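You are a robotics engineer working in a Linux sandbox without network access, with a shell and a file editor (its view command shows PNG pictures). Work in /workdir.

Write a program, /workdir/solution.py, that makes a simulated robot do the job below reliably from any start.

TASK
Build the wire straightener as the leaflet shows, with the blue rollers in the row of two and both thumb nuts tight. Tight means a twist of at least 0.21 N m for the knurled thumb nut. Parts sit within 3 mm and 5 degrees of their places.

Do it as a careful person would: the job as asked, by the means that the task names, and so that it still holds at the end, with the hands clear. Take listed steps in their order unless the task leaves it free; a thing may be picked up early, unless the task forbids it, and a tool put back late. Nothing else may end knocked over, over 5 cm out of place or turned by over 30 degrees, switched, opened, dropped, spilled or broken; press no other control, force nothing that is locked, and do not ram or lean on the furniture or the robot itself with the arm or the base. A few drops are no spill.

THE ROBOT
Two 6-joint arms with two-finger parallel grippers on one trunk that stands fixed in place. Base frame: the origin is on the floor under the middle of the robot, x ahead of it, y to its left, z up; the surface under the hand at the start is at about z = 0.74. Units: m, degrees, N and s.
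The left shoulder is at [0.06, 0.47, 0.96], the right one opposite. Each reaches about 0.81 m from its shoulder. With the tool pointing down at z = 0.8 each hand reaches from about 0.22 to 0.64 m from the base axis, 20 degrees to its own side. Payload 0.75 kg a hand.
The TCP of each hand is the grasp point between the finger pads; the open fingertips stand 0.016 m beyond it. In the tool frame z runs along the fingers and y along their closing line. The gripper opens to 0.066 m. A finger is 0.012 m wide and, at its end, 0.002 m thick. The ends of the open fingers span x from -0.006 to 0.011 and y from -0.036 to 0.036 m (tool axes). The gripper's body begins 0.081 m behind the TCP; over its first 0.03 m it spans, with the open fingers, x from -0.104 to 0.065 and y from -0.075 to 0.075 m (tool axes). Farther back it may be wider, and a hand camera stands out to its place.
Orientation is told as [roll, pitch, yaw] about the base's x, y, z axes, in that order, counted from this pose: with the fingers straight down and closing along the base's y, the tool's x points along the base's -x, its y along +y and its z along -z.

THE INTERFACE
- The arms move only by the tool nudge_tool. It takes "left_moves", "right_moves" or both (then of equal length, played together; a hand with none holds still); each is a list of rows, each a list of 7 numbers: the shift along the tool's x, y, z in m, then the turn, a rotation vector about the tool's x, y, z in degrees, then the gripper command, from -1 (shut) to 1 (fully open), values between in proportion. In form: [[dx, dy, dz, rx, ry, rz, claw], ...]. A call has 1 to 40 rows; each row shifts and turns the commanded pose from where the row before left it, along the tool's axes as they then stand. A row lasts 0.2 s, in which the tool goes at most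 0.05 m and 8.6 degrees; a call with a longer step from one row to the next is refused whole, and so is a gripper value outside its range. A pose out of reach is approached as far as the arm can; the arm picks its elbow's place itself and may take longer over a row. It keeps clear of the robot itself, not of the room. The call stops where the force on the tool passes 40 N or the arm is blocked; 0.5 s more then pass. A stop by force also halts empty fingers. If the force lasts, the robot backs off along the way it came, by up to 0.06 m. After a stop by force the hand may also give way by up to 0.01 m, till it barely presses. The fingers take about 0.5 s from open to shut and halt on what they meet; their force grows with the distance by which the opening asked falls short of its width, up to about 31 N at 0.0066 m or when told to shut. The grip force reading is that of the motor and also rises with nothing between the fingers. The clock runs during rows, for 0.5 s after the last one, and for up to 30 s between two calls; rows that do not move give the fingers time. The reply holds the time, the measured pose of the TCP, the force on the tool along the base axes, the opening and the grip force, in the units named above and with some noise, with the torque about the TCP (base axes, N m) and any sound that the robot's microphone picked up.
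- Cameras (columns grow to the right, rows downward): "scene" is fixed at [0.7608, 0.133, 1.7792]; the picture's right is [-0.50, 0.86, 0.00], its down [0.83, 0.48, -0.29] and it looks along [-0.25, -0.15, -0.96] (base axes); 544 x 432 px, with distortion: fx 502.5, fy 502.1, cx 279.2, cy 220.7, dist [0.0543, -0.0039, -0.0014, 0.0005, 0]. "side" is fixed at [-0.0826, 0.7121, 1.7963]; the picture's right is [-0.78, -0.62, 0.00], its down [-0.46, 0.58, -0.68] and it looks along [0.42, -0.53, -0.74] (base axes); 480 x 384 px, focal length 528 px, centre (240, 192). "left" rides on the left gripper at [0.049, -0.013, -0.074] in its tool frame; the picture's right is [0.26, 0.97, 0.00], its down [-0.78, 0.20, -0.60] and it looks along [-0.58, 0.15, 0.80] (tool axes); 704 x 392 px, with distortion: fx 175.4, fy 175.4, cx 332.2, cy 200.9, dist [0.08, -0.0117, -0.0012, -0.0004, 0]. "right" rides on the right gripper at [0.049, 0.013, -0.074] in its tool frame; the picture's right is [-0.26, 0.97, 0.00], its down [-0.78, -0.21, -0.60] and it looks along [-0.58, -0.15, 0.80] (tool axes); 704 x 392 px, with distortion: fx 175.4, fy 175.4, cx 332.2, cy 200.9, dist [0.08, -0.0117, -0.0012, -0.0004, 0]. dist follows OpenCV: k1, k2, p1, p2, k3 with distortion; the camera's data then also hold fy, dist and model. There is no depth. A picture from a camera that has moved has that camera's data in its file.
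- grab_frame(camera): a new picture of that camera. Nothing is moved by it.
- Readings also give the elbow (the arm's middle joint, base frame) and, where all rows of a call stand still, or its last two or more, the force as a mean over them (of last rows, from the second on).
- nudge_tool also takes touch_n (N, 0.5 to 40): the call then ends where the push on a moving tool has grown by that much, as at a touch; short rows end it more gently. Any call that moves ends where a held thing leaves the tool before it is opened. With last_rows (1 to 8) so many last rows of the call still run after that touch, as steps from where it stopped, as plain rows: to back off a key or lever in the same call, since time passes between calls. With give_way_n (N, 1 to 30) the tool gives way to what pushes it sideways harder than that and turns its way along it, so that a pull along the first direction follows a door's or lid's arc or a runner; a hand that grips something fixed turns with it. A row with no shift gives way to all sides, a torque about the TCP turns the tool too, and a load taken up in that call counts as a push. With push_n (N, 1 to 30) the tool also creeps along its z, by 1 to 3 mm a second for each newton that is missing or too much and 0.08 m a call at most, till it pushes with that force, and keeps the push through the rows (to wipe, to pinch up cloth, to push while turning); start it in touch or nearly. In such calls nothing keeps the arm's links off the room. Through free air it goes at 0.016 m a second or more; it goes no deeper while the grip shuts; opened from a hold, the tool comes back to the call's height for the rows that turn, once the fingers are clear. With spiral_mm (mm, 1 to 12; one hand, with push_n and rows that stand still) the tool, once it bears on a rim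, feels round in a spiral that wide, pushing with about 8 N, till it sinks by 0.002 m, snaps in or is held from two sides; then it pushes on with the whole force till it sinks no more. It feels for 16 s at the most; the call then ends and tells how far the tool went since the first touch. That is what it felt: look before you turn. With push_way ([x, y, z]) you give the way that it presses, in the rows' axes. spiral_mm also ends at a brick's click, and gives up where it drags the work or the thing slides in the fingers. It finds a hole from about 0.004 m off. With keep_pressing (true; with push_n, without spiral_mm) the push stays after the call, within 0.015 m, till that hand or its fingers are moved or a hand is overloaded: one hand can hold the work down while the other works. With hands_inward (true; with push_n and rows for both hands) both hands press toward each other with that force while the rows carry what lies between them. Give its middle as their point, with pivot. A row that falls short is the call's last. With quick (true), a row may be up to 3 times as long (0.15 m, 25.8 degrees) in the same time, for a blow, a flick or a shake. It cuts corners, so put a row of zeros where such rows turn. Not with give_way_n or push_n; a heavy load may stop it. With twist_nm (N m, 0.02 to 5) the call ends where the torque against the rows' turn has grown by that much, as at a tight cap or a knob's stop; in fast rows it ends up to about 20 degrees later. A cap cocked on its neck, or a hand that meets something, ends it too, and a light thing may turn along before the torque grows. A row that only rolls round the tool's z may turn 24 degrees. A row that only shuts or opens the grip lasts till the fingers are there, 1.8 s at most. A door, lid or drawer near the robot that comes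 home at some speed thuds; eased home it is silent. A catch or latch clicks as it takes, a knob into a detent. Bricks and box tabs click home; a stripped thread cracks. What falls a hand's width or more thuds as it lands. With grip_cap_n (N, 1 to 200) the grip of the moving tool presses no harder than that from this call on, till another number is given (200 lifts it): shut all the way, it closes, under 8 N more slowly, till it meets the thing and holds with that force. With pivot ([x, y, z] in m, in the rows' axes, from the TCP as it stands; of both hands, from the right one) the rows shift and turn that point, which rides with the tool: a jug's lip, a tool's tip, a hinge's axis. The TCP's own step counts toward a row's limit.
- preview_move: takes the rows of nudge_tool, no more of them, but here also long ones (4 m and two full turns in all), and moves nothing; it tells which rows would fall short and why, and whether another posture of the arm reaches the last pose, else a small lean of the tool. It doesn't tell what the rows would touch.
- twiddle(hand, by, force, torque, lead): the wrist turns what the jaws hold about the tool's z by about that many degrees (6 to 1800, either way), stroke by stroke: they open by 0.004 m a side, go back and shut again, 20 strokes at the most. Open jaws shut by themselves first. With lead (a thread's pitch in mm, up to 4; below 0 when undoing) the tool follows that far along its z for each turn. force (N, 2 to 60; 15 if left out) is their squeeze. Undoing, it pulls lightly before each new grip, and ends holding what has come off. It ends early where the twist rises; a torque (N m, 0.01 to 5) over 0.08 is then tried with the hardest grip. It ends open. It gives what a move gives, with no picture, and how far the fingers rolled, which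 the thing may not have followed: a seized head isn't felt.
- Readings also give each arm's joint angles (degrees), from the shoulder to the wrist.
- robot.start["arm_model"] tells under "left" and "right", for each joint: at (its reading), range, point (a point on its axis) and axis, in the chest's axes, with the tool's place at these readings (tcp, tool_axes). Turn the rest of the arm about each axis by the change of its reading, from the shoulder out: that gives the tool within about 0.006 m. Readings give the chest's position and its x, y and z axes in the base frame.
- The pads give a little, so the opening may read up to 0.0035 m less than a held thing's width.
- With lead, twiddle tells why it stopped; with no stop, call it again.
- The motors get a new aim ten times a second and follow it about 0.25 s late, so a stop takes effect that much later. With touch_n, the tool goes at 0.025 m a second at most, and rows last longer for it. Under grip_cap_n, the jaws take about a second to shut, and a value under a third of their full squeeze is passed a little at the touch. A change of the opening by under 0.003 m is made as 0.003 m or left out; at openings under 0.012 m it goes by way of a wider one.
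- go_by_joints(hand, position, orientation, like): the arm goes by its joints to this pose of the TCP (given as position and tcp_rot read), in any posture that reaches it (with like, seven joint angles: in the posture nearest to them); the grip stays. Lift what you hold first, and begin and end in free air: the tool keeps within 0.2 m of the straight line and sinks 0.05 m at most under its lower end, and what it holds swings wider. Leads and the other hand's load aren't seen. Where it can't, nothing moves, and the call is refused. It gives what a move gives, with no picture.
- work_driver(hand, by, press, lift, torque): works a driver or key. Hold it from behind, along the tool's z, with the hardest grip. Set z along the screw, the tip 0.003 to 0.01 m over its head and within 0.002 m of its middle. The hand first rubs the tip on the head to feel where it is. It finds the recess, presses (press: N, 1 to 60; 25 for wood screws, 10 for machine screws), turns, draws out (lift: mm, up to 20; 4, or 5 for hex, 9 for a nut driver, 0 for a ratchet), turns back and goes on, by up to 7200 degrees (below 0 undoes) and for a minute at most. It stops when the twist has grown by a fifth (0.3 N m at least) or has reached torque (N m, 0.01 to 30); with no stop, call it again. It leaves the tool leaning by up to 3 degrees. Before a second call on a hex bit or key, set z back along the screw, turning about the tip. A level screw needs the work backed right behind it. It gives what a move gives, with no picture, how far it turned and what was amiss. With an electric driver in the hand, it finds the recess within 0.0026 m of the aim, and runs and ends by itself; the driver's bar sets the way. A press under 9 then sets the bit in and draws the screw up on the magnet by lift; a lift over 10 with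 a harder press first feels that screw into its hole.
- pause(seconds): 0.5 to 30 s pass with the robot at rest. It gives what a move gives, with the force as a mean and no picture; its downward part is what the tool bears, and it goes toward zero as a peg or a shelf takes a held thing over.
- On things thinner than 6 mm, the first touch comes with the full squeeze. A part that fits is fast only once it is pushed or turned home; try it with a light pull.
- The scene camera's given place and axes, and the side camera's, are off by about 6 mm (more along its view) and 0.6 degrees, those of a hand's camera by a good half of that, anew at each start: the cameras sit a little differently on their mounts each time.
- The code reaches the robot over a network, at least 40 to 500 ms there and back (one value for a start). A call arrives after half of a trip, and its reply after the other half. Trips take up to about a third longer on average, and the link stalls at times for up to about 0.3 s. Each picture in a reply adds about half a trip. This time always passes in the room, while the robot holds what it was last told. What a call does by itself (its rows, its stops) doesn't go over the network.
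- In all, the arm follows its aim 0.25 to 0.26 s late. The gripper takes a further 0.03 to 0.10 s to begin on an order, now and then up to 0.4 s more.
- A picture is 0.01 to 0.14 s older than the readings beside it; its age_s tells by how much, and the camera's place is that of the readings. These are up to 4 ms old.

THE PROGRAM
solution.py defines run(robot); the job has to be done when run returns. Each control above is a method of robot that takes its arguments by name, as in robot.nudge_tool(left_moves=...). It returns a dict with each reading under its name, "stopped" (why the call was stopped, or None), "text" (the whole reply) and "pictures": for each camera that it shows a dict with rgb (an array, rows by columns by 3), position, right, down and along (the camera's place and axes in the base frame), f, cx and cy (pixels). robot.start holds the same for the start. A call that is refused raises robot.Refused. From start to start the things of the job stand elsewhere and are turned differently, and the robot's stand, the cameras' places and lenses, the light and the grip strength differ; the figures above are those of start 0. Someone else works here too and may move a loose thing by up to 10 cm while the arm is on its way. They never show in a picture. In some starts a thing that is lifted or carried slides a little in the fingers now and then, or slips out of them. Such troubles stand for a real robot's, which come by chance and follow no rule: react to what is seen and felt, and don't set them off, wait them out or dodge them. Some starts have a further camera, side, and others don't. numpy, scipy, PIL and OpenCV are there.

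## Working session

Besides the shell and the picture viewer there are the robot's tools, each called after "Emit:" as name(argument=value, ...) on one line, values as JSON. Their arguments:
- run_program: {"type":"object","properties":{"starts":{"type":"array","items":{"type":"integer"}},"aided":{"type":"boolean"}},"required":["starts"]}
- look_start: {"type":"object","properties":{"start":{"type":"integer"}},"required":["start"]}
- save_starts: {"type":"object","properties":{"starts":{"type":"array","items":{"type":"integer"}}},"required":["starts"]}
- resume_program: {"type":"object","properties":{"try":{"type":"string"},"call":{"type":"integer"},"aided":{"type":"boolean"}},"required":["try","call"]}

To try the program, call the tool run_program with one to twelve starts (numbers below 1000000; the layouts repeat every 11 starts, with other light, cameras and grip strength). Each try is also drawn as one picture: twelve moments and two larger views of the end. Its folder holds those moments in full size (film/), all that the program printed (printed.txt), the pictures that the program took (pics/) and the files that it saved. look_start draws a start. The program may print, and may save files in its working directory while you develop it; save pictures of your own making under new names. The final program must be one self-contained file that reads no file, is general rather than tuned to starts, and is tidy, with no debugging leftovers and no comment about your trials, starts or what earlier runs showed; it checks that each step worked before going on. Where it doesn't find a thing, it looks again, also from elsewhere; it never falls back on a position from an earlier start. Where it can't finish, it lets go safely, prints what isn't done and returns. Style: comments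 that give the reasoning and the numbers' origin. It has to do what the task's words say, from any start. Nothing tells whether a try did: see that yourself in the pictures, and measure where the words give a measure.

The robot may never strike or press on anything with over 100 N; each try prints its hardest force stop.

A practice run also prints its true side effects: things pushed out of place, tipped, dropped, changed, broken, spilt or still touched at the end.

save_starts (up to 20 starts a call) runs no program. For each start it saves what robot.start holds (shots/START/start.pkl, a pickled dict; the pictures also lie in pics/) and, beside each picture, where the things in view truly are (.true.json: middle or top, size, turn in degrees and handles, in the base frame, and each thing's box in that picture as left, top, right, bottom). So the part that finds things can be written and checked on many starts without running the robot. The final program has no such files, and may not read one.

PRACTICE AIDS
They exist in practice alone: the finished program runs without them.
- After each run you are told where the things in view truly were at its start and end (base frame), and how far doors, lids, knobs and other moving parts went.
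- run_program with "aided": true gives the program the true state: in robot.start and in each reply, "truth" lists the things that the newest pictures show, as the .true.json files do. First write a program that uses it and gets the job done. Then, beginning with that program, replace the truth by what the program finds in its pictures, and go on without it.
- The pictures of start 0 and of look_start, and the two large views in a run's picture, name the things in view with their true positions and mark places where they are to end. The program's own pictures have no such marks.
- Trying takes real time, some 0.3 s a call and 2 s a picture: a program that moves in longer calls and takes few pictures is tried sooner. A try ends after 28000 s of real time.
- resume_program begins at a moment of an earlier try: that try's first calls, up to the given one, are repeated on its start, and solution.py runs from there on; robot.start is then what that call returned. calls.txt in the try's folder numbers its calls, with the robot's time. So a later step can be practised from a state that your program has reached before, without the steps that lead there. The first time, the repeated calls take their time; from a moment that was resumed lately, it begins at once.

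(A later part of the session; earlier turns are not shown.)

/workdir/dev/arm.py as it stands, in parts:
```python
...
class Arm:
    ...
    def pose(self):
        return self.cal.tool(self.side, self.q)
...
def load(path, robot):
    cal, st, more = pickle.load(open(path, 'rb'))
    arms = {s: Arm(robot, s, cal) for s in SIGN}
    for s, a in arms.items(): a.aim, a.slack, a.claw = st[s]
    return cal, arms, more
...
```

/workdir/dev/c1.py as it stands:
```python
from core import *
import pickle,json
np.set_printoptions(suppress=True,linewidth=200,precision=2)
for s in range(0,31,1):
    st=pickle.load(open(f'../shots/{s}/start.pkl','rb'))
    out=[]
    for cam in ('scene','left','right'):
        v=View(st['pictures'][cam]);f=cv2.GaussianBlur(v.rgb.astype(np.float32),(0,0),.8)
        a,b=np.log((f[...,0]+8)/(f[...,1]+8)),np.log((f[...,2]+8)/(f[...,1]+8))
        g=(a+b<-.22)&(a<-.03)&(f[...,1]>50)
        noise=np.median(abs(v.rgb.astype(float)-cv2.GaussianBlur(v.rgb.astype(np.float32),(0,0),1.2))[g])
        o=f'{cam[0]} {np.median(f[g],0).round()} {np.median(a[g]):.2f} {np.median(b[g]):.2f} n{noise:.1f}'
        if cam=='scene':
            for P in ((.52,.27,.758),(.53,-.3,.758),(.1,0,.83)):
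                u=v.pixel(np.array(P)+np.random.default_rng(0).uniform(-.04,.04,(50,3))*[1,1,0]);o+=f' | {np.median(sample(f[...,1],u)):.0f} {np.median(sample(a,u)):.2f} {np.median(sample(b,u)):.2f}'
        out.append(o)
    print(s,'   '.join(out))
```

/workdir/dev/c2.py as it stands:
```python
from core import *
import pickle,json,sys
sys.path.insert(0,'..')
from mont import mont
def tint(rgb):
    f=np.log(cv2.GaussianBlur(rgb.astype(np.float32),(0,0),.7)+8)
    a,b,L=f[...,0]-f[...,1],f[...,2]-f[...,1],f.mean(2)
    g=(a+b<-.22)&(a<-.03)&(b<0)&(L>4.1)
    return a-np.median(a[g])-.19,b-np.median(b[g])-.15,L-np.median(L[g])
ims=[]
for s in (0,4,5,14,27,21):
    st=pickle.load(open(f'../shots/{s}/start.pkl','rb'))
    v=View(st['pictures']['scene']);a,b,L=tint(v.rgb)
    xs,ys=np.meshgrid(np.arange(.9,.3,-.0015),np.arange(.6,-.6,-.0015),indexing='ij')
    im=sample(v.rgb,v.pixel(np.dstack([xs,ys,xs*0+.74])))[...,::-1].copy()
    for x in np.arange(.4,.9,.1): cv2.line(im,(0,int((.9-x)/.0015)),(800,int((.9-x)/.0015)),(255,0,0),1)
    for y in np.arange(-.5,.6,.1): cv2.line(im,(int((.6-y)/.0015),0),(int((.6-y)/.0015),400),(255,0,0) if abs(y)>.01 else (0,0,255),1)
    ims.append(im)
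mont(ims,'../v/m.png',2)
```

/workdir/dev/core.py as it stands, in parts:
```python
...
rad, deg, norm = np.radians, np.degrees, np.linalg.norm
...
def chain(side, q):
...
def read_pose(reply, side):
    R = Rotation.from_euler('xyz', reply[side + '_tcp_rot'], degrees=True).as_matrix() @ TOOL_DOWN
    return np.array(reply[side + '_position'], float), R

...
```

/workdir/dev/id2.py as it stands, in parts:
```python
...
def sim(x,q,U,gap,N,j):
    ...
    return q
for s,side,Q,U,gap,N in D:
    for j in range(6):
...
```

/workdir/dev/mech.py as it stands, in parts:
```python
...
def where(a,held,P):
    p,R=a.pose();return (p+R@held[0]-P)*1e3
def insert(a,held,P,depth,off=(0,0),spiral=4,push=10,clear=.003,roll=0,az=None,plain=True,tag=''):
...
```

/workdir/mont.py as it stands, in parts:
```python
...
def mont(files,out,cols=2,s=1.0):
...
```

View /workdir/v/m.png

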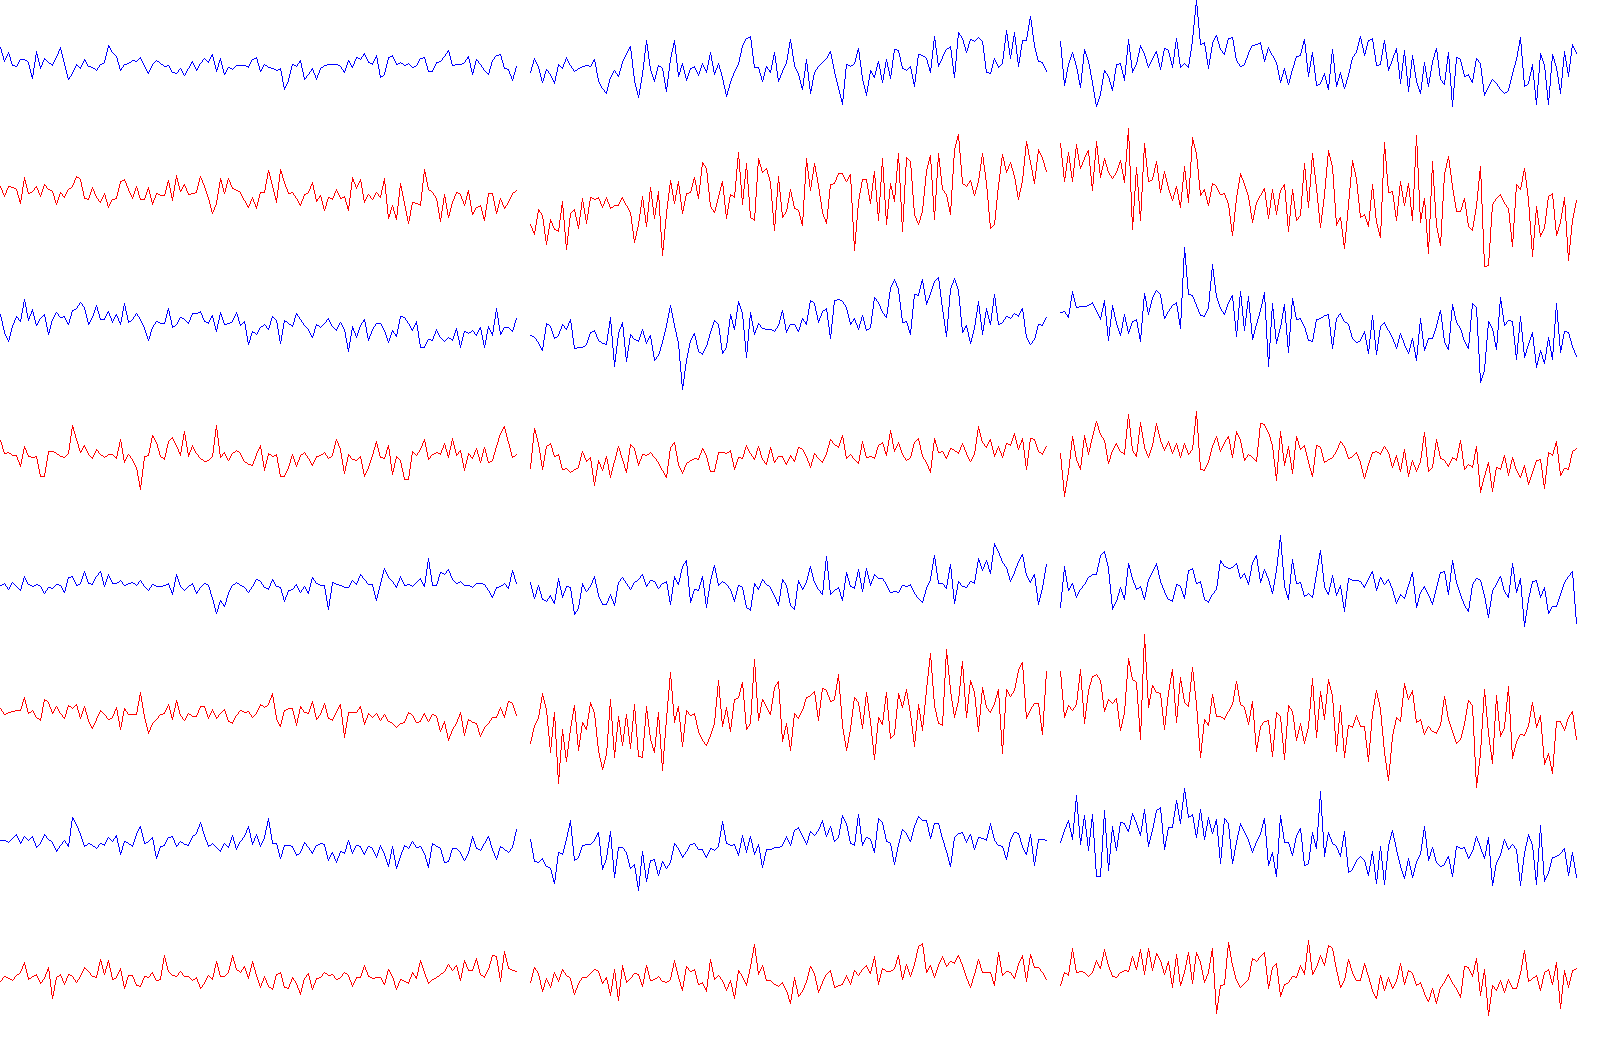

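```bash
cd /workdir/dev && cat > id4.py <<'E'
from core import *
import pickle
np.set_printoptions(suppress=True,linewidth=200,precision=2)
src=open('id2.py').read();exec(src[src.index('def sim'):src.index('for s,side,Q,U,gap,N in D')])
from scipy.optimize import least_squares
from scipy.ndimage import gaussian_filter1d as gf
D=pickle.load(open('idD.pkl','rb'));Rs=[]
for n,(s,side,Q,U,gap,N) in enumerate(D):
    res=[]
    for j in range(6):
        hp=lambda r:r-gf(r,6)
        f=least_squares(lambda x:hp(sim(np.r_[x,.5],Q[:-1,j],U,gap,N,j)-Q[1:,j])+.1*np.mean(sim(np.r_[x,.5],Q[:-1,j],U,gap,N,j)-Q[1:,j]),[0,.3,.15,.1],bounds=([-2,0,.02,0],[2,2,2,3]));res.append(-f.fun)
    res=np.array(res).T;Rs.append(res);print(side,res.std(0))
    last=abs(U[:,-1]-U[:,-2]).max(1)
    p,R,pts,ax=chain(side,rad(Q.mean(0)));J=np.r_[np.cross(ax,p-pts).T*1e3,deg(ax.T)];C=rad(res)@J.T
    for lo,hi in ((0,.01),(.3,.5),(.5,.7),(.7,2)): m=(last>=lo)&(last<hi);print('  last',lo,m.sum(),C[m].std(0))
    if n==0:
      A=np.c_[U[:,-1]-U[:,-2],U[:,-1]-Q[:-1],np.ones(len(U))]
      for j in range(6):
        x=np.linalg.lstsq(A,res[:,j],rcond=None)[0];print('   ',j,x,(res[:,j]-A@x).std().round(3))
for a,b in ((0,2),(1,3),(0,1)): print([np.corrcoef(Rs[a][:,j],Rs[b][:,j])[0,1].round(2) for j in range(6)])
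E
python3 id4.py
```

```text
left [0.07 0.11 0.15 0.22 0.17 0.25]
  last 0 29 [0.54 0.66 0.57 0.14 0.14 0.17]
  last 0.3 29 [0.68 0.84 1.04 0.16 0.14 0.12]
  last 0.5 29 [0.74 0.84 0.73 0.15 0.15 0.15]
  last 0.7 43 [0.84 0.79 0.91 0.19 0.12 0.13]
    0 [ 0.01 -0.02  0.   -0.12  0.06 -0.04  0.   -0.01  0.   -0.01  0.01 -0.04  0.02] 0.069
    1 [-0.    0.01  0.01  0.    0.01  0.01 -0.05  0.01 -0.01  0.01  0.02  0.03 -0.01] 0.106
    2 [-0.01 -0.05 -0.01 -0.07 -0.12  0.03  0.04  0.01 -0.   -0.02 -0.03 -0.01 -0.01] 0.145
    3 [-0.04  0.08  0.02  0.03 -0.39  0.1  -0.02  0.05 -0.02 -0.01 -0.01  0.04 -0.01] 0.213
    4 [ 0.   -0.04 -0.07 -0.43 -0.22 -0.06 -0.06 -0.02 -0.02 -0.02  0.   -0.01  0.01] 0.159
    5 [ 0.15 -0.07  0.    0.03  0.35 -0.02  0.05 -0.05  0.04 -0.01 -0.   -0.06 -0.01] 0.241
right [0.09 0.11 0.16 0.1  0.17 0.15]
  last 0 29 [0.54 0.51 0.75 0.11 0.11 0.1 ]
  last 0.3 29 [0.66 0.59 0.55 0.12 0.12 0.15]
  last 0.5 29 [0.78 0.7  0.71 0.13 0.12 0.1 ]
  last 0.7 43 [0.88 0.86 0.75 0.16 0.11 0.13]
left [0.07 0.08 0.12 0.24 0.16 0.23]
  last 0 29 [0.46 0.57 0.51 0.14 0.14 0.15]
  last 0.3 29 [0.48 0.68 0.67 0.19 0.12 0.15]
  last 0.5 29 [0.74 0.64 0.51 0.15 0.11 0.15]
  last 0.7 43 [0.73 0.82 0.71 0.15 0.15 0.13]
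right [0.08 0.08 0.12 0.1  0.18 0.14]
  last 0 29 [0.55 0.68 0.57 0.15 0.14 0.13]
  last 0.3 29 [0.5  0.74 0.53 0.13 0.14 0.11]
  last 0.5 29 [0.65 0.66 0.49 0.13 0.12 0.13]
  last 0.7 43 [0.73 0.83 0.62 0.13 0.13 0.11]
[np.float64(0.03), np.float64(0.21), np.float64(-0.04), np.float64(-0.05), np.float64(0.01), np.float64(-0.09)]
[np.float64(0.06), np.float64(0.13), np.float64(0.06), np.float64(0.12), np.float64(0.16), np.float64(0.02)]
[np.float64(0.02), np.float64(0.05), np.float64(-0.05), np.float64(-0.03), np.float64(-0.07), np.float64(-0.05)]
```

```bash
cd /workdir/dev && mkdir -p old && mv t*.py id*.py idD.pkl c1.py c2.py kin.py mo.py vis.py cal0.pkl old/ && cp core.py arm.py mech.py old/ && mkdir -p src && cat > src/a_geometry.py <<'E'
import copy
from functools import cached_property

import cv2
import numpy as np
from scipy.spatial.transform import Rotation

cv2.setNumThreads(1)
EX, EY, EZ = np.eye(3)
rad, deg, norm = np.radians, np.degrees, np.linalg.norm


# ============================================================================ geometry

def rx(a):
    c, s = np.cos(a), np.sin(a)
    return np.array([[1, 0, 0], [0, c, -s], [0, s, c]])


def ry(a):
    c, s = np.cos(a), np.sin(a)
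    return np.array([[c, 0, s], [0, 1, 0], [-s, 0, c]])


def rz(a):
    c, s = np.cos(a), np.sin(a)
    return np.array([[c, -s, 0], [s, c, 0], [0, 0, 1]])


def turn(vector):
    return cv2.Rodrigues(np.asarray(vector, float))[0]


def turn_of(R):
    return Rotation.from_matrix(R).as_rotvec()


def unit(v):
    return v / (norm(v, axis=-1, keepdims=True) + 1e-12)


def angle_between(a, b):
    return np.arccos(np.clip(a @ b, -1, 1))


def turn_onto(a, b):
    """The shortest turn that takes the direction a to the direction b."""
    return turn(unit(np.cross(a, b)) * angle_between(a, b))


def wrap(a):
    return (a + np.pi) % (2 * np.pi) - np.pi


def heading(a):
    """Level unit vector(s) at the azimuth a."""
    return np.stack([np.cos(a), np.sin(a), np.zeros_like(a)], -1)


def azimuth(v):
    return np.arctan2(v[1], v[0])


def ramp(x, zero, one):
    """0 at `zero`, 1 at `one`, and clipped to -1 ... 1."""
    return np.clip((x - zero) / (one - zero), -1, 1)


def lattice(*axes):
    return np.stack(np.meshgrid(*axes, indexing='ij'), -1)


E
cat > src/b_shapes.py <<'E'
# ============================================================================ the things

class Shape:
    """A solid of upright cylinders (x, y, foot, top, radius) and boxes (half x, half y, foot, top).

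    `holes` (x, y, foot, top, radius) only add their rims to the edges that a camera may see.
    """

    def __init__(self, rounds=(), boxes=(), holes=(), step=0.002, top_only=False):
        self.rounds, self.boxes, self.holes, self.step = rounds, boxes, holes, step
        rows = []                   # point, tangent, and the side from which it shows (0: any)
        for x, y, foot, top, r in rounds:
            rows += self.rim(x, y, foot, r, 0) + self.rim(x, y, top, r, 0)
        for a, b, foot, top in boxes:
            for z in (top,) if top_only else (foot, top):
                for s in (-1, 1):
                    rows += self.stroke([-a, s * b, z], [a, s * b, z]) + self.stroke([s * a, -b, z], [s * a, b, z])
        self.skin = np.array([row[:3] for row in rows])
        for x, y, foot, top, r in holes:
            rows += self.rim(x, y, foot, r, -1) + self.rim(x, y, top, r, 1)
        self.fixed = np.array(rows)
        self.radius = norm(self.skin, axis=1).max()

    def rim(self, x, y, z, r, side):
        count = max(12, int(2 * np.pi * r / self.step))
        return [np.r_[e * r + [x, y, z], -e[1], e[0], 0, side] for e in heading(np.arange(count) * 2 * np.pi / count)]

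    def stroke(self, a, b):
        way = np.subtract(b, a)
        count = max(1, round(norm(way) / self.step))
        return [np.r_[a + way * (k + 0.5) / count, unit(way), 0] for k in range(count)]

    def edges(self, eye):
        """Points and tangents of the edges and outlines that show from `eye` (own frame)."""
        rows = [self.fixed[self.fixed[:, 6] * (eye[2] - self.fixed[:, 2]) >= 0, :6]]
        for x, y, foot, top, r in self.rounds:
            away = np.hypot(eye[0] - x, eye[1] - y)
            if away > 1.2 * r:
                count = max(1, round((top - foot) / self.step))
                limbs = np.zeros((2, count, 6))
                sides = np.arctan2(eye[1] - y, eye[0] - x) + np.arccos(r / away) * np.array([[-1], [1]])
                limbs[..., :3] = heading(sides) * r + [x, y, 0]
                limbs[..., 2], limbs[..., 5] = foot + (top - foot) * (np.arange(count) + 0.5) / count, 1
                rows.append(limbs.reshape(-1, 6))
        rows = np.concatenate(rows)
        rows = rows[self.depth(eye, rows[:, :3] - eye, shrink=0.0002) > 1]
        return rows[:, :3], rows[:, 3:]

    def depth(self, eye, rays, shrink=0.0):
        """How many ray lengths from `eye` each ray enters the solid; inf for a miss."""
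        rays = np.where(abs(rays) < 1e-9, 1e-9, rays)
        nearest = np.full(rays.shape[:-1], np.inf)

        def slab(k, low, high):
            a, b = (low + shrink - eye[k]) / rays[..., k], (high - shrink - eye[k]) / rays[..., k]
            return np.minimum(a, b), np.maximum(a, b)

        spans = [(slab(0, -a, a), slab(1, -b, b), slab(2, foot, top)) for a, b, foot, top in self.boxes]
        flat = rays[..., 0] ** 2 + rays[..., 1] ** 2
        for x, y, foot, top, r in self.rounds:
            middle = ((x - eye[0]) * rays[..., 0] + (y - eye[1]) * rays[..., 1]) / flat
            square = middle ** 2 - ((x - eye[0]) ** 2 + (y - eye[1]) ** 2 - (r - shrink) ** 2) / flat
            half = np.sqrt(np.maximum(square, 0))
            spans.append(((middle - half, middle + half), slab(2, foot, top)))
        for span in spans:
            enter, leave = np.maximum.reduce([s[0] for s in span]), np.minimum.reduce([s[1] for s in span])
            nearest = np.where((enter < leave) & (enter > 0), np.minimum(nearest, enter), nearest)
        return nearest

    def distance(self, X):
        """Distance of the points X (own frame) from the solid, below 0 inside."""
        nearest = np.inf
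        outside = [[np.hypot(X[..., 0] - x, X[..., 1] - y) - r, abs(X[..., 2] - (foot + top) / 2) - (top - foot) / 2]
                   for x, y, foot, top, r in self.rounds]
        outside += [[abs(X[..., 0]) - a, abs(X[..., 1]) - b, abs(X[..., 2] - (foot + top) / 2) - (top - foot) / 2]
                    for a, b, foot, top in self.boxes]
        for by in map(np.array, outside):
            nearest = np.minimum(nearest, np.sqrt((np.maximum(by, 0) ** 2).sum(0)) + np.minimum(by.max(0), 0))
        return nearest


def turned(steps, bore=None):
    """A lathe part about its middle, from (length, diameter) steps in mm, foot first."""
    heights = np.cumsum([0] + [length for length, _ in steps]) / 1000
    heights -= heights[-1] / 2
    rounds = [(0, 0, heights[k], heights[k + 1], d / 2000) for k, (_, d) in enumerate(steps)]
    return Shape(rounds, holes=[(0, 0, heights[0], heights[-1], bore / 2000)] if bore else [])


# All sizes were measured in the hand cameras' pictures and between the fingers.
TABLE = 0.740
DECK = 0.758                        # the top of the two trays, and of the base
HOLES = np.array([(-.056, .015, 0), (0, .015, 0), (.056, .015, 0), (-.028, -.015, 0), (.028, -.015, 0)])
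POSTS = np.array([(-.094, 0, 0), (.094, 0, 0)])
SHOULDER_OF_POST, TOP_OF_POST = 0.024, 0.0415
ROLLER = turned([(4, 36), (8, 31), (4, 36)], bore=17)
SHAPES = {
    'axle': turned([(12, 10), (4, 18), (20, 12), (9, 8)]),
    'bush': turned([(3, 22), (17, 16)], bore=13),
    'white': ROLLER,
    'blue': ROLLER,
    'nut': turned([(10, 28)], bore=8),
    'plate': Shape(boxes=[(.108, .026, -.003, .003)], step=0.003,
                   holes=[(x, y, -.003, .003, .0045) for x, y, _ in np.r_[HOLES, POSTS]]),
    'base': Shape([(x, y, *size) for x, y, _ in POSTS
                   for size in ((0, SHOULDER_OF_POST, .0075), (SHOULDER_OF_POST, TOP_OF_POST, .004))],
                  [(.108, .038, TABLE - DECK, 0)], [(x, y, TABLE - DECK, 0, .0054) for x, y, _ in HOLES],
                  step=0.003, top_only=True),
    'tray': Shape(boxes=[(.1, .13, TABLE - DECK, 0)], step=0.006),
    'leaflet': Shape(boxes=[(.002, .21, 0, .3)], step=0.02),
}


class Thing:
    """A shape at a place."""

    def __init__(self, kind, p, R=np.eye(3), shape=None):
        self.kind, self.p, self.R, self.shape = kind, np.array(p, float), R, shape or SHAPES[kind]

    def at(self, p, R):
        return Thing(self.kind, p, R, self.shape)

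    def nudged(self, x):
        """Shifted by x[:3] and turned about its origin by x[3:], both along the base axes."""
        return self.at(self.p + x[:3], turn(x[3:]) @ self.R)

    def own(self, X):
        return (X - self.p) @ self.R

    def world(self, X):
        return X @ self.R.T + self.p

    def distance(self, X):
        return self.shape.distance(self.own(X))

    def depth(self, eye, rays):
        return self.shape.depth(self.own(eye), rays @ self.R)

    def resting_on(self, level):
        return self.at(self.p + EZ * (level - self.world(self.shape.skin)[:, 2].min()), self.R)

    @property
    def tilt(self):
        return angle_between(self.R[:, 2], EZ)


E
cat > src/c_kinematics.py <<'E'
# ============================================================================ the arms' geometry

# From robot.start["arm_model"]: waist, shoulder, elbow, forearm roll, wrist pitch, wrist roll.
SIGN = {'left': -1, 'right': 1}
SHOULDER = {side: np.array([0.06, -0.47 * s, 0.96]) for side, s in SIGN.items()}
UPPER_ARM, FOREARM, HAND = np.array([0.05955, 0, 0.3]), 0.3, 0.1998
TOOL_DOWN = np.diag([-1.0, 1.0, -1.0])
# The hand cameras' given places and axes in the tool frame.
MOUNT = {'left': (np.array([.04859, -.01267, -.07382]), turn(rad([-31.18, -23.91, 72.37]))),
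         'right': (np.array([.04839, .01263, -.07328]), turn(rad([-25.72, -33.26, 100.74])))}


def chain(side, q):
    """The tool's place and axes at the joint angles q, and each joint's point and axis."""
    s, shoulder = SIGN[side], SHOULDER[side]
    R1 = rz(s * q[0])
    R2 = R1 @ ry(q[1])
    R3 = R2 @ ry(q[2])
    R4 = R3 @ rz(s * q[3])
    R5 = R4 @ ry(q[4])
    R6 = R5 @ rz(s * q[5])
    elbow = shoulder + R2 @ UPPER_ARM
    wrist = elbow + R3[:, 2] * FOREARM
    points = np.array([shoulder, shoulder, elbow, elbow, wrist, wrist])
    axes = np.array([EZ * s, R1[:, 1], R2[:, 1], R3[:, 2] * s, R4[:, 1], R5[:, 2] * s])
    return wrist + R6[:, 2] * HAND, R6, points, axes


def joints_for(side, p, R):
    """Joint angles for a tool pose, with the elbow up and the wrist bent down."""
    s, w = SIGN[side], p - R[:, 2] * HAND - SHOULDER[side]
    upper, crook = norm(UPPER_ARM), np.arctan2(UPPER_ARM[0], UPPER_ARM[2])
    bend = np.arccos(np.clip((w @ w - upper ** 2 - FOREARM ** 2) / (2 * upper * FOREARM), -1, 1))
    lift = np.arctan2(norm(w[:2]), w[2]) - np.arctan2(FOREARM * np.sin(bend), upper + FOREARM * np.cos(bend))
    M = (rz(azimuth(w)) @ ry(lift + bend)).T @ R
    return np.array([s * azimuth(w), lift - crook, bend + crook, s * azimuth(M[:, 2]),
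                     np.arccos(np.clip(M[2, 2], -1, 1)), s * np.arctan2(M[2, 1], -M[2, 0])])


def read_joints(reply, side):
    """Joint angles from the pose readings, which are finer than the joint readings."""
    R = Rotation.from_euler('xyz', reply[side + '_tcp_rot'], degrees=True).as_matrix() @ TOOL_DOWN
    return joints_for(side, np.array(reply[side + '_position'], float), R)


def leeway(q):
    """By how many degrees q keeps off a stretched elbow, a straight wrist and the joints' ends."""
    q = deg(q)
    return min(q[2] - 30, 150 - q[2], q[4] - 14, 118 - q[4], 150 - abs(q[3]), 165 - abs(q[5]), 68 - q[1])


def tool_axes(way, lean, roll=0.0):
    """Fingers down, leaning by `lean` toward the azimuth `way`; unrolled, the camera trails."""
    return rz(way) @ ry(-lean) @ TOOL_DOWN @ rz(roll)


def bearing(side, p):
    return azimuth(p - SHOULDER[side])


def gravity_torques(side, q):
    """Rough torques of the links' weight about the joints (N m), to scale their sag."""
    _, R, points, axes = chain(side, q)
    masses = [(1, points[1:3].mean(0), .8), (2, points[3:5].mean(0), .7), (5, points[4] + R @ [-.01, 0, .09], .8)]
    torques = np.zeros(6)
    for last, centre, mass in masses:
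        lever = centre - points[:last + 1]
        torques[:last + 1] += 9.8 * mass * (lever[:, 0] * axes[:last + 1, 1] - lever[:, 1] * axes[:last + 1, 0])
    return torques


class Calibration:
    """A Kalman filter for where the hands truly are, with the straightener's base as its target.

    Per arm: 6 joint zeros, 4 sags, the root's pose, the camera's pose on the hand, 6 joint gains.
    The last three numbers are the base's x, y and yaw.
    """
    ARM = np.r_[.01, .012, .012, .04, .04, .04, .0015, .003, .01, .01, [.005] * 3, .008, .008, .002,
                [.003] * 3, [.005] * 3, [.004] * 6]

    def __init__(self):
        self.P = np.diag(np.r_[self.ARM, self.ARM, .02, .02, .1] ** 2)
        self.x = np.zeros(len(self.P))

    def part(self, side):
        first = len(self.ARM) * (side == 'right')
        return slice(first, first + len(self.ARM))

    def tool(self, side, q, about=None):
        """The true tool pose at the readings q; with `about`, also how the state moves the camera,
        as a shift of that point and a turn."""
        y = self.x[self.part(side)]
        load, swing = gravity_torques(side, q), q - [.7, .7, 1.2, 0, 1, 0]
        true = q + y[:6] + y[22:] * swing
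        true[1:5] += y[6:10] * load[1:5]
        p, R, points, axes = chain(side, true)
        root = turn(y[13:16])
        p, R = root @ (p - SHOULDER[side]) + SHOULDER[side] + y[10:13], root @ R
        if about is None:
            return p, R

        def turns(points, axes):
            return np.c_[np.cross(axes, about - points), axes].T

        joints, J = turns(points, axes), np.zeros((6, len(self.x)))
        J[:, self.part(side)] = np.c_[joints, (joints * load)[:, 1:5], np.eye(6)[:, :3], turns(SHOULDER[side], np.eye(3)),
                                      np.r_[R, np.zeros((3, 3))], turns(p + R @ MOUNT[side][0], R.T), joints * swing]
        return J

    def camera(self, side, q):
        y, (p, R) = self.x[self.part(side)], self.tool(side, q)
        return p + R @ (MOUNT[side][0] + y[16:19]), R @ turn(y[19:22]) @ MOUNT[side][1]

    def joints(self, side, p, R):
        """The readings at which the tool truly stands at p, R."""
        q = joints_for(side, p, R)
        for _ in range(3):
            (true_p, true_R), (read_p, read_R) = self.tool(side, q), chain(side, q)[:2]
            q = joints_for(side, read_p + p - true_p, R @ true_R.T @ read_R)
        return q

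    def update(self, J, prior, x, posterior):
        """Take in a fit x of J @ state that began with the covariance `prior`."""
        K = self.P @ J.T @ np.linalg.inv(prior)
        self.x += K @ x
        self.P -= K @ (prior - posterior) @ K.T
        self.P = (self.P + self.P.T) / 2

    @property
    def base(self):
        return Thing('base', [*self.x[-3:-1], DECK], rz(self.x[-1]))

    def set_base(self, base, shift, twist):
        self.x[-3:] = *base.p[:2], azimuth(base.R[:, 0])
        self.P[-3:], self.P[:, -3:] = 0, 0
        self.P[-3:, -3:] = np.diag([shift ** 2, shift ** 2, twist ** 2])


E
cat > src/d_vision.py <<'E'
# ============================================================================ pictures

def sample(image, u, outside=0.0):
    """The image's values at the pixels u (any shape, last axis column and row)."""
    flat = np.asarray(u, np.float32).reshape(-1, u.shape[-2], 2)
    got = cv2.remap(image, flat, None, cv2.INTER_LINEAR, borderValue=(outside,) * 4)
    return got.reshape(u.shape[:-1] + image.shape[2:])


def blur(image, sigma):
    return cv2.GaussianBlur(image, (0, 0), sigma)


def finger(gap, side):
    """Corners of a finger's cross sections in the tool frame, from the tip back to its carriage."""
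    sections = [(.017, -.002, .008, .002), (-.004, -.0065, .0155, .0095), (-.055, -.017, .034, .027),
                (-.08, -.02, .04, .032)]
    return np.array([[(x, side * (gap / 2 + y), z) for x in (low, high) for y in (0, thick)]
                     for z, low, high, thick in sections])


class View:
    """A picture with its camera. For a hand camera, `place` puts it where the calibration has it."""

    def __init__(self, picture, side=None, gap=None):
        U, _, V = np.linalg.svd(np.array([picture[k] for k in ('right', 'down', 'along')], float).T)
        self.rgb, self.p, self.R = np.asarray(picture['rgb']), np.array(picture['position'], float), U @ V
        self.f = np.array([picture['f'], picture.get('fy', picture['f'])], float)
        self.c = np.array([picture['cx'], picture['cy']], float)
        self.lens = np.array(picture.get('dist', np.zeros(5)), float)
        self.side, self.gap = side, gap
        if side:
            R = self.R @ MOUNT[side][1].T
            self.q = joints_for(side, self.p - R @ MOUNT[side][0], R)

    def place(self, cal):
        self.tool = cal.tool(self.side, self.q)
        self.p, self.R = cal.camera(self.side, self.q)
        return self

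    def distort(self, a, b):
        k1, k2, p1, p2, k3 = self.lens
        r = np.minimum(a * a + b * b, 5.5)          # the lens model folds back beyond the picture's corners
        gain = 1 + r * (k1 + r * (k2 + r * k3)) + 2 * p1 * b + 2 * p2 * a
        return np.stack([a * gain + p2 * r, b * gain + p1 * r], -1)

    def pixel(self, X):
        x = (X - self.p) @ self.R
        ahead = np.maximum(x[..., 2], 1e-3)
        return self.distort(x[..., 0] / ahead, x[..., 1] / ahead) * self.f + self.c

    def moves(self, X, origin):
        """The pixels of X, and how they move with a shift of X and a turn about `origin`."""
        u = self.pixel(X)
        shift = (self.pixel(X[:, None] + 1e-5 * np.eye(3)) - u[:, None]).transpose(0, 2, 1) / 1e-5
        return u, np.concatenate([shift, np.cross((X - origin)[:, None], shift)], 2)

    @cached_property
    def log(self):
        """Logarithmic brightness, in which an edge in shadow is as strong as one in the light."""
        return np.log(blur(self.rgb.astype(np.float32), 0.7) + 16)

    @cached_property
    def free(self):
        """1 where the fingers don't hide the scene."""
        mask = np.ones(self.rgb.shape[:2], np.uint8)
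        for side in (-1, 1) if self.side else ():
            corners = finger(self.gap, side)
            for k in range(len(corners) - 1):
                u = self.pixel(corners[k:k + 2].reshape(-1, 3) @ self.tool[1].T + self.tool[0])
                cv2.fillConvexPoly(mask, cv2.convexHull(u.clip(-5000, 5000).astype(np.int32)), 0)
        return cv2.erode(mask, np.ones((5, 5), np.uint8), borderValue=0).astype(np.float32)

    @cached_property
    def tint(self):
        """Log red and log blue over green, and log brightness, balanced on the green mat.

        Whatever the light, grey lies 0.19 and 0.15 above the mat in the first two.
        """
        red, blue, light = self.log[..., 0] - self.log[..., 1], self.log[..., 2] - self.log[..., 1], self.log.mean(2)
        mat = (red + blue < -0.2) & (red < -0.03) & (blue < 0) & (light > 4.2)
        if mat.sum() < 500:
            return red - 0.03, blue + 0.05, light - 4.8
        return red - np.median(red[mat]) - 0.18, blue - np.median(blue[mat]) - 0.14, light - np.median(light[mat])

    @cached_property
    def grain(self):
        """The edges' directions as doubled angles, of length 1 wherever an edge stands out of the noise."""
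        gx, gy = cv2.Sobel(self.log, -1, 1, 0, scale=1 / 8), cv2.Sobel(self.log, -1, 0, 1, scale=1 / 8)
        xx, yy, xy = (gx * gx).sum(2), (gy * gy).sum(2), (gx * gy).sum(2)
        return np.dstack([xx - yy, 2 * xy]) * (self.free / (xx + yy + 0.04 ** 2))[..., None]

    def likeness(self, kind):
        """From -1 to 1: how much each pixel has the colour of that kind of thing."""
        red, blue, light = self.tint
        grey = ramp(np.maximum(-red, -blue * 0.8), 0.10, 0.04)
        if kind == 'blue':
            like = ramp(blue - red, 0.25, 0.4)
        elif kind == 'plate':
            like = np.minimum(ramp(red, 0.45, 0.6), ramp(red + blue, 0.25, 0.4))
        elif kind == 'bush':
            like = np.minimum.reduce([ramp(red, 0.1, 0.2), ramp(red - blue, 0.25, 0.4), ramp(red + blue, 0.45, 0.3)])
        elif kind in ('nut', 'cloth'):
            like = np.minimum.reduce([ramp(red, -0.05, 0.0), ramp(-blue, 0.12, 0.22), ramp(red + blue, 0.05, -0.1)])
        elif kind == 'mat':
            like = np.minimum(ramp(-red, 0.08, 0.13), ramp(-blue, 0.03, 0.08))
        else:
            # Steel and white plastic: grey, and lighter than the mat or tray just around them.
            shine = self.log[..., 0] + self.log[..., 2] - self.log[..., 1]
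            width = 41 if kind == 'axle' else 81
            around = cv2.morphologyEx(blur(shine, 1.5), cv2.MORPH_OPEN, np.ones((width, width), np.uint8))
            like = np.minimum.reduce([grey, ramp(abs(red - blue), 0.25, 0.15), ramp(shine - around, 0.2, 0.4)])
        return like.astype(np.float32)


def visible_edges(thing, view, others=()):
    X, T = thing.shape.edges(thing.own(view.p))
    X, T = thing.world(X), T @ thing.R.T
    shown = sample(view.free, view.pixel(X)) > 0.5 if len(X) else np.zeros(0, bool)
    for other in others:
        shown &= other.depth(view.p, X - view.p) > 0.99
    return X[shown], T[shown]


def fit_edges(thing, views, prior, spans, others=(), start=np.zeros(6)):
    """Pull the thing's edges onto the nearest edges in the views, looking `spans` pixels to each side.

    `prior` is the covariance of its pose. Gives the shift and turn, their covariance, and the
    numbers of edge points that were met and that should show.
    """
    x, weight = start.copy(), np.linalg.inv(prior)
    for span in spans:
        now, steps, rows = thing.nudged(x), np.arange(-span - 1, span + 1.01, 0.5), [np.zeros((0, 8))]
        for view in views:
            X, T = visible_edges(now, view, others)
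            if len(X) == 0:
                continue
            u, J = view.moves(X, now.p)
            along = np.einsum('nij,nj->ni', J[..., :3], T)
            normal = unit(along[:, ::-1] * [1, -1])
            profile = sample(view.log, u[:, None] + steps[:, None] * normal[:, None])
            slope, t, i = norm(profile[:, 2:] - profile[:, :-2], axis=2), steps[1:-1], np.arange(len(u))
            before, here, after = slope[:, :-2], slope[:, 1:-1], slope[:, 2:]
            peaks = np.minimum(here, 0.25) * (here >= before) * (here >= after) * np.exp(-0.5 * (t[1:-1] / span) ** 2)
            k = peaks.argmax(1)
            a, b, c = before[i, k], here[i, k], after[i, k]
            offset = t[k + 1] + 0.25 * (a - c) / np.minimum(a - 2 * b + c, -1e-6)
            # An edge counts by its contrast, and only if it runs the way the model's does.
            grain = sample(view.grain, u + offset.clip(-span, span)[:, None] * normal)
            fits = grain[:, 0] * (normal[:, 0] ** 2 - normal[:, 1] ** 2) + grain[:, 1] * 2 * normal.prod(1)
            trust = (peaks[i, k] > 0) * ramp(fits, 0.2, 0.7).clip(0)
            rows.append(np.c_[np.einsum('ni,nij->nj', normal, J), np.where(trust > 0, offset, 0), trust])
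        rows = np.concatenate(rows)
        J, offset, trust, step = rows[:, :6], rows[:, 6], rows[:, 7], np.zeros(6)
        for scale in np.geomspace(span, max(span / 4, 0.6), 5):
            w = trust / 0.6 ** 2 / (1 + ((offset - J @ step) / scale) ** 2) ** 2
            H = J.T @ (J * w[:, None]) + weight
            step = np.linalg.solve(H, J.T @ (w * offset) - weight @ x)
        x += step
    return x, np.linalg.inv(H), (trust * (abs(offset - J @ step) < 1)).sum(), len(offset)


E
cat > build.py <<'E'
import glob,sys
src=''.join(open(f).read() for f in sorted(glob.glob('/workdir/dev/src/*.py')))
open('/workdir/dev/job.py','w').write(src)
E
cat > util.py <<'E'
import os,sys,json,glob,pickle,time
sys.path.insert(0,'/workdir');sys.path.insert(0,'/workdir/dev')
import build
from job import *
from mont import mont
np.set_printoptions(suppress=True,linewidth=200,precision=2)
def picture(png):
    d=json.load(open(png[:-4]+'.json'));d['rgb']=cv2.imread(png)[...,::-1].copy();return d
def draw(view,things,box=None,s=3,size=50,others=(),gamma=.75):
    if box is None:
        u=view.pixel(things[0].p).astype(int);box=(u[0]-size,u[1]-size,u[0]+size,u[1]+size)
    M=np.array([[s,0,-box[0]*s],[0,s,-box[1]*s]],float)
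    im=cv2.warpAffine(np.ascontiguousarray(view.rgb[...,::-1]),M,(int((box[2]-box[0])*s),int((box[3]-box[1])*s)),flags=cv2.INTER_CUBIC)
    im=(255*(im/255.)**gamma).astype(np.uint8)
    for t in things:
        X,T=visible_edges(t,view,others)
        for u in (view.pixel(X)-box[:2])*s:
            if 0<=u[0]<im.shape[1]-1 and 0<=u[1]<im.shape[0]-1: im[int(u[1]):int(u[1])+2,int(u[0]):int(u[0])+2]=(255,0,255)
    return im
def label(im,t,y=12): cv2.putText(im,str(t),(2,y),0,.42,(0,255,255),1);return im
def old_views(run,pkl):
    import core
    old=pickle.load(open(pkl,'rb'))[0];cal=Calibration();cal.x,cal.P=old.x.copy(),old.P.copy();cal.x[[12,40]]+=.001
    L=[l for l in pickle.load(open(f'/workdir/runs/{run}/log.pkl','rb')) if l['kind']=='pic']
    F=sorted(f for f in glob.glob(f'/workdir/runs/{run}/pics/*.png') if not os.path.basename(f).startswith('000'))[-len(L):]
    V=[]
    for l,f in zip(L,F):
        v=View(picture(f),l['side'],l['gap']).place(cal);v.tag,v.name,v.truth=l['tag'],os.path.basename(f)[:3],l['truth'];V.append(v)
    return cal,V
E
cat > m1.py <<'E'
from util import *
cal,V=old_views('010_start0','../runs/009_start0/dragged.pkl');cal,W=old_views('011_start0','../runs/009_start0/dragged.pkl');V+=W
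N={v.name:v for v in V};print([(v.name,v.tag) for v in V[:20]])
P=np.diag([.002]*3+[.01]*3)**2;ims=[]
def one(kind,p,names,R=np.eye(3),P=P,size=45):
    t=Thing(kind,p,R);vs=[N[n] for n in names];x,C,hit,seen=fit_edges(t,vs,P,[4,3,2,2]);t=t.nudged(x);print(kind,t.p*1e3,deg(t.tilt),hit,seen)
    for v in vs: ims.append(label(draw(v,[t],s=4*45/size,size=size),v.name))
one('axle',(.576,.393,.7625),[V[0].name,V[1].name][:1]);one('axle',(.644,.267,.7625),[V[10].name])
one('bush',(.444,.262,.768),['226']);one('bush',(.415,.199,.75),['226'])
one('white',(.532,-.225,.766),['350']);one('blue',(.45,-.191,.766),['465'],size=60)
one('axle',(.326,-.074,.7685),['393']);one('axle',(.301,-.041,.7685),['244'])
B=cal.base
for n in ('244','364'):
    x,C,hit,seen=fit_edges(B,[N[n]],P*.25,[3,2,2]);print(x*1e3,hit,seen);ims.append(draw(N[n],[B.nudged(x)],box=(220,30,400,210),s=2))
for n in ('244','364'): ims.append(cv2.resize((N[n].rgb[:,156:548,::-1]*(.5+.5*N[n].free[:,156:548,None])+60*(1-N[n].free[:,156:548,None])*[1,0,0]).astype(np.uint8),(360,360)))
mont(ims,'../v/m.png',4)
E
python3 m1.py
```

```text
[('093', 'before'), ('102', 'held'), ('112', 'hover'), ('117', 'in'), ('120', 'done'), ('128', 'before'), ('136', 'held'), ('146', 'hover'), ('148', 'in'), ('152', 'done'), ('159', 'before'), ('167', 'held'), ('177', 'hover'), ('181', 'in'), ('184', 'done'), ('192', 'before'), ('199', 'held'), ('209', 'hover'), ('213', 'in'), ('216', 'done')]
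axle [575.93 393.97 761.87] 0.691128997957351 68.14174647988426 121
axle [644.14 267.81 762.92] 0.2731579017876041 74.49501705257741 118
bush [442.88 262.43 769.22] 0.24242174279861847 81.12485818885321 121
bush [415.11 198.54 750.07] 0.2949384811986868 103.54791869321127 120
white [ 532.32 -225.74  767.59] 0.3931432063093771 123.301616505555 162
blue [ 451.41 -190.56  765.59] 0.1884017952393263 55.470746740338164 116
axle [326.62 -75.42 766.36] 0.6837861571102272 78.33313215988252 109
axle [301.84 -41.43 768.81] 0.2948452223603866 52.78617455698801 118
[ 0.43  0.01  0.26 -6.1  -0.76  0.65] 151.69841557248301 214
[ 0.76 -0.34  0.71  5.24 -0.    3.26] 220.19870368262056 317
```

View /workdir/v/m.png

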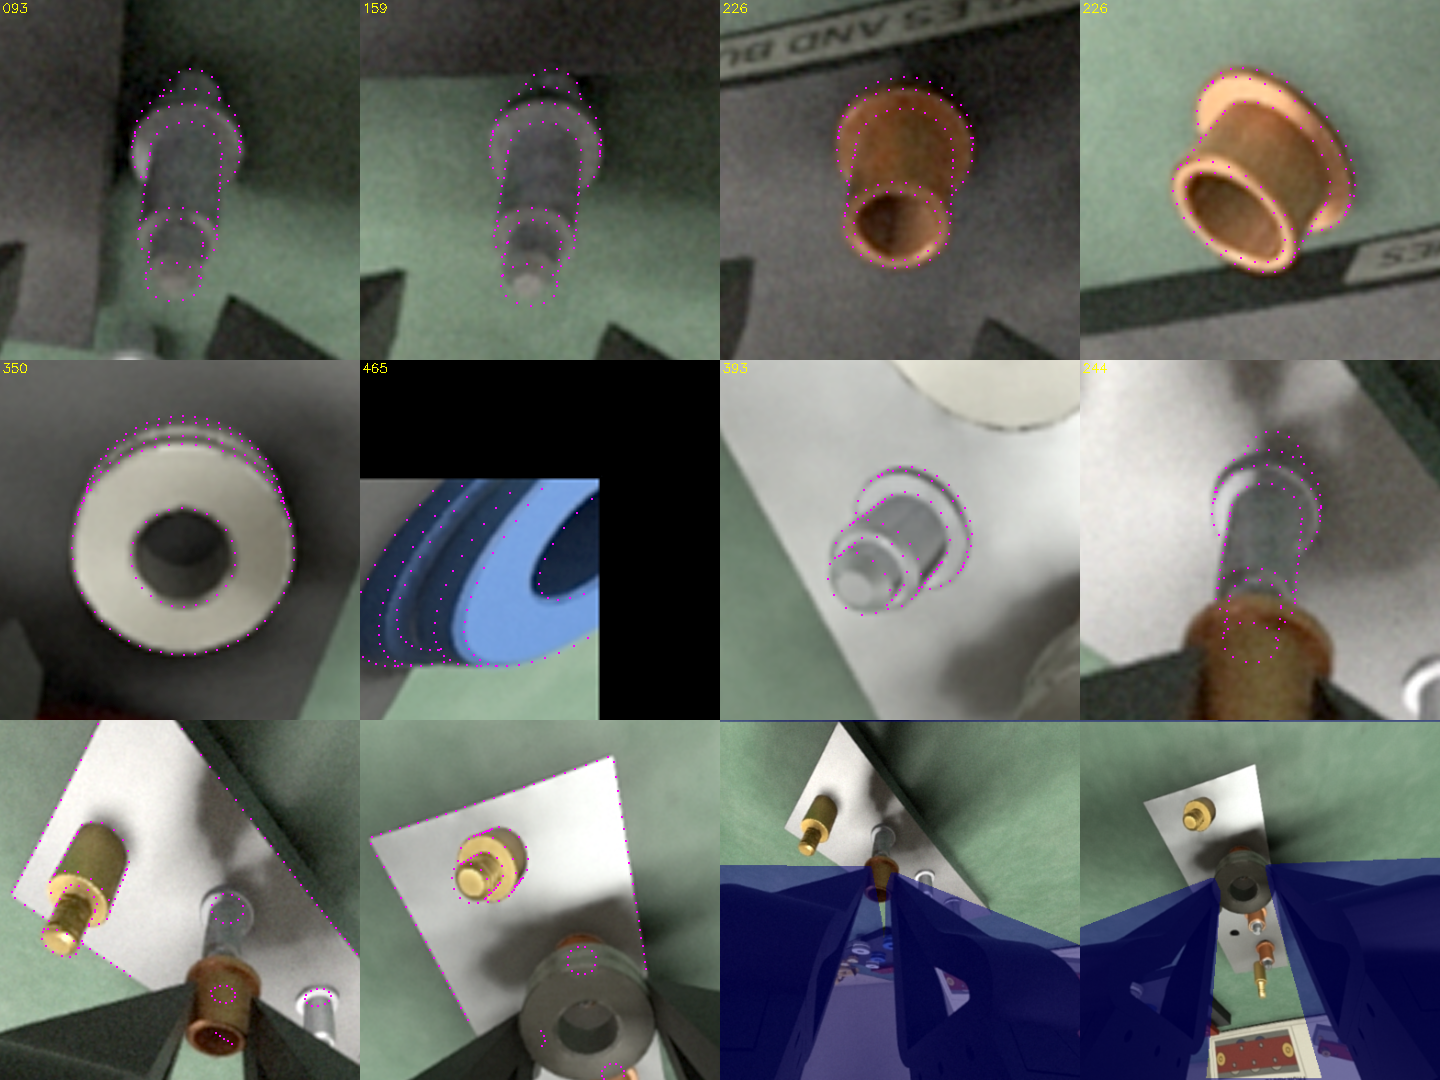

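```bash
cd /workdir/dev && cat > m2.py <<'E'
from util import *
cal,V=old_views('010_start0','../runs/009_start0/dragged.pkl');cal,W=old_views('011_start0','../runs/009_start0/dragged.pkl');V+=W
from collections import defaultdict
G=defaultdict(list)
for v in V: G[v.side,round(v.gap*500)].append(v)
print({k:len(g) for k,g in G.items()})
def finger2(gap,side):
    sections=[(.017,-.002,.008,.002),(-.004,-.006,.014,.008),(-.03,-.011,.022,.017),(-.055,-.015,.029,.03),(-.075,-.015,.029,.035)]
    return np.array([[(x, side * (gap / 2 + y), z) for x in (low, high) for y in (0, thick)] for z, low, high, thick in sections])
ims=[]
for k,g in sorted(G.items(),key=lambda kv:-len(kv[1])):
    if k not in (('left',5),('left',14),('right',26),('right',33)): continue
    im=np.max([v.rgb for v in g],0)[...,::-1];im=(255*(im/255.)**.55).astype(np.uint8);im=cv2.resize(im,None,fx=2.4,fy=2.4)[330:].copy();v=g[0]
    for s in (-1,1):
        C=finger2(v.gap,s);U=(v.pixel(C@v.tool[1].T+v.tool[0])*2.4-[0,330]).astype(int)
        for c,col in enumerate([(255,0,0),(255,255,0),(0,0,255),(0,255,255)]):
            cv2.polylines(im,[U[:,c].copy()],False,col,1)
            for u in U[:,c]: cv2.circle(im,tuple(u),3,col,-1)
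    ims.append(label(im,k))
mont(ims[:3],'../v/m.png',1)
E
python3 m2.py
```

```text
{('left', 14): 4, ('left', 5): 12, ('left', 10): 4, ('left', 16): 4, ('left', 7): 6, ('left', 8): 3, ('left', 12): 4, ('left', 0): 3, ('right', 26): 4, ('right', 17): 12, ('right', 21): 4, ('right', 33): 4}
```

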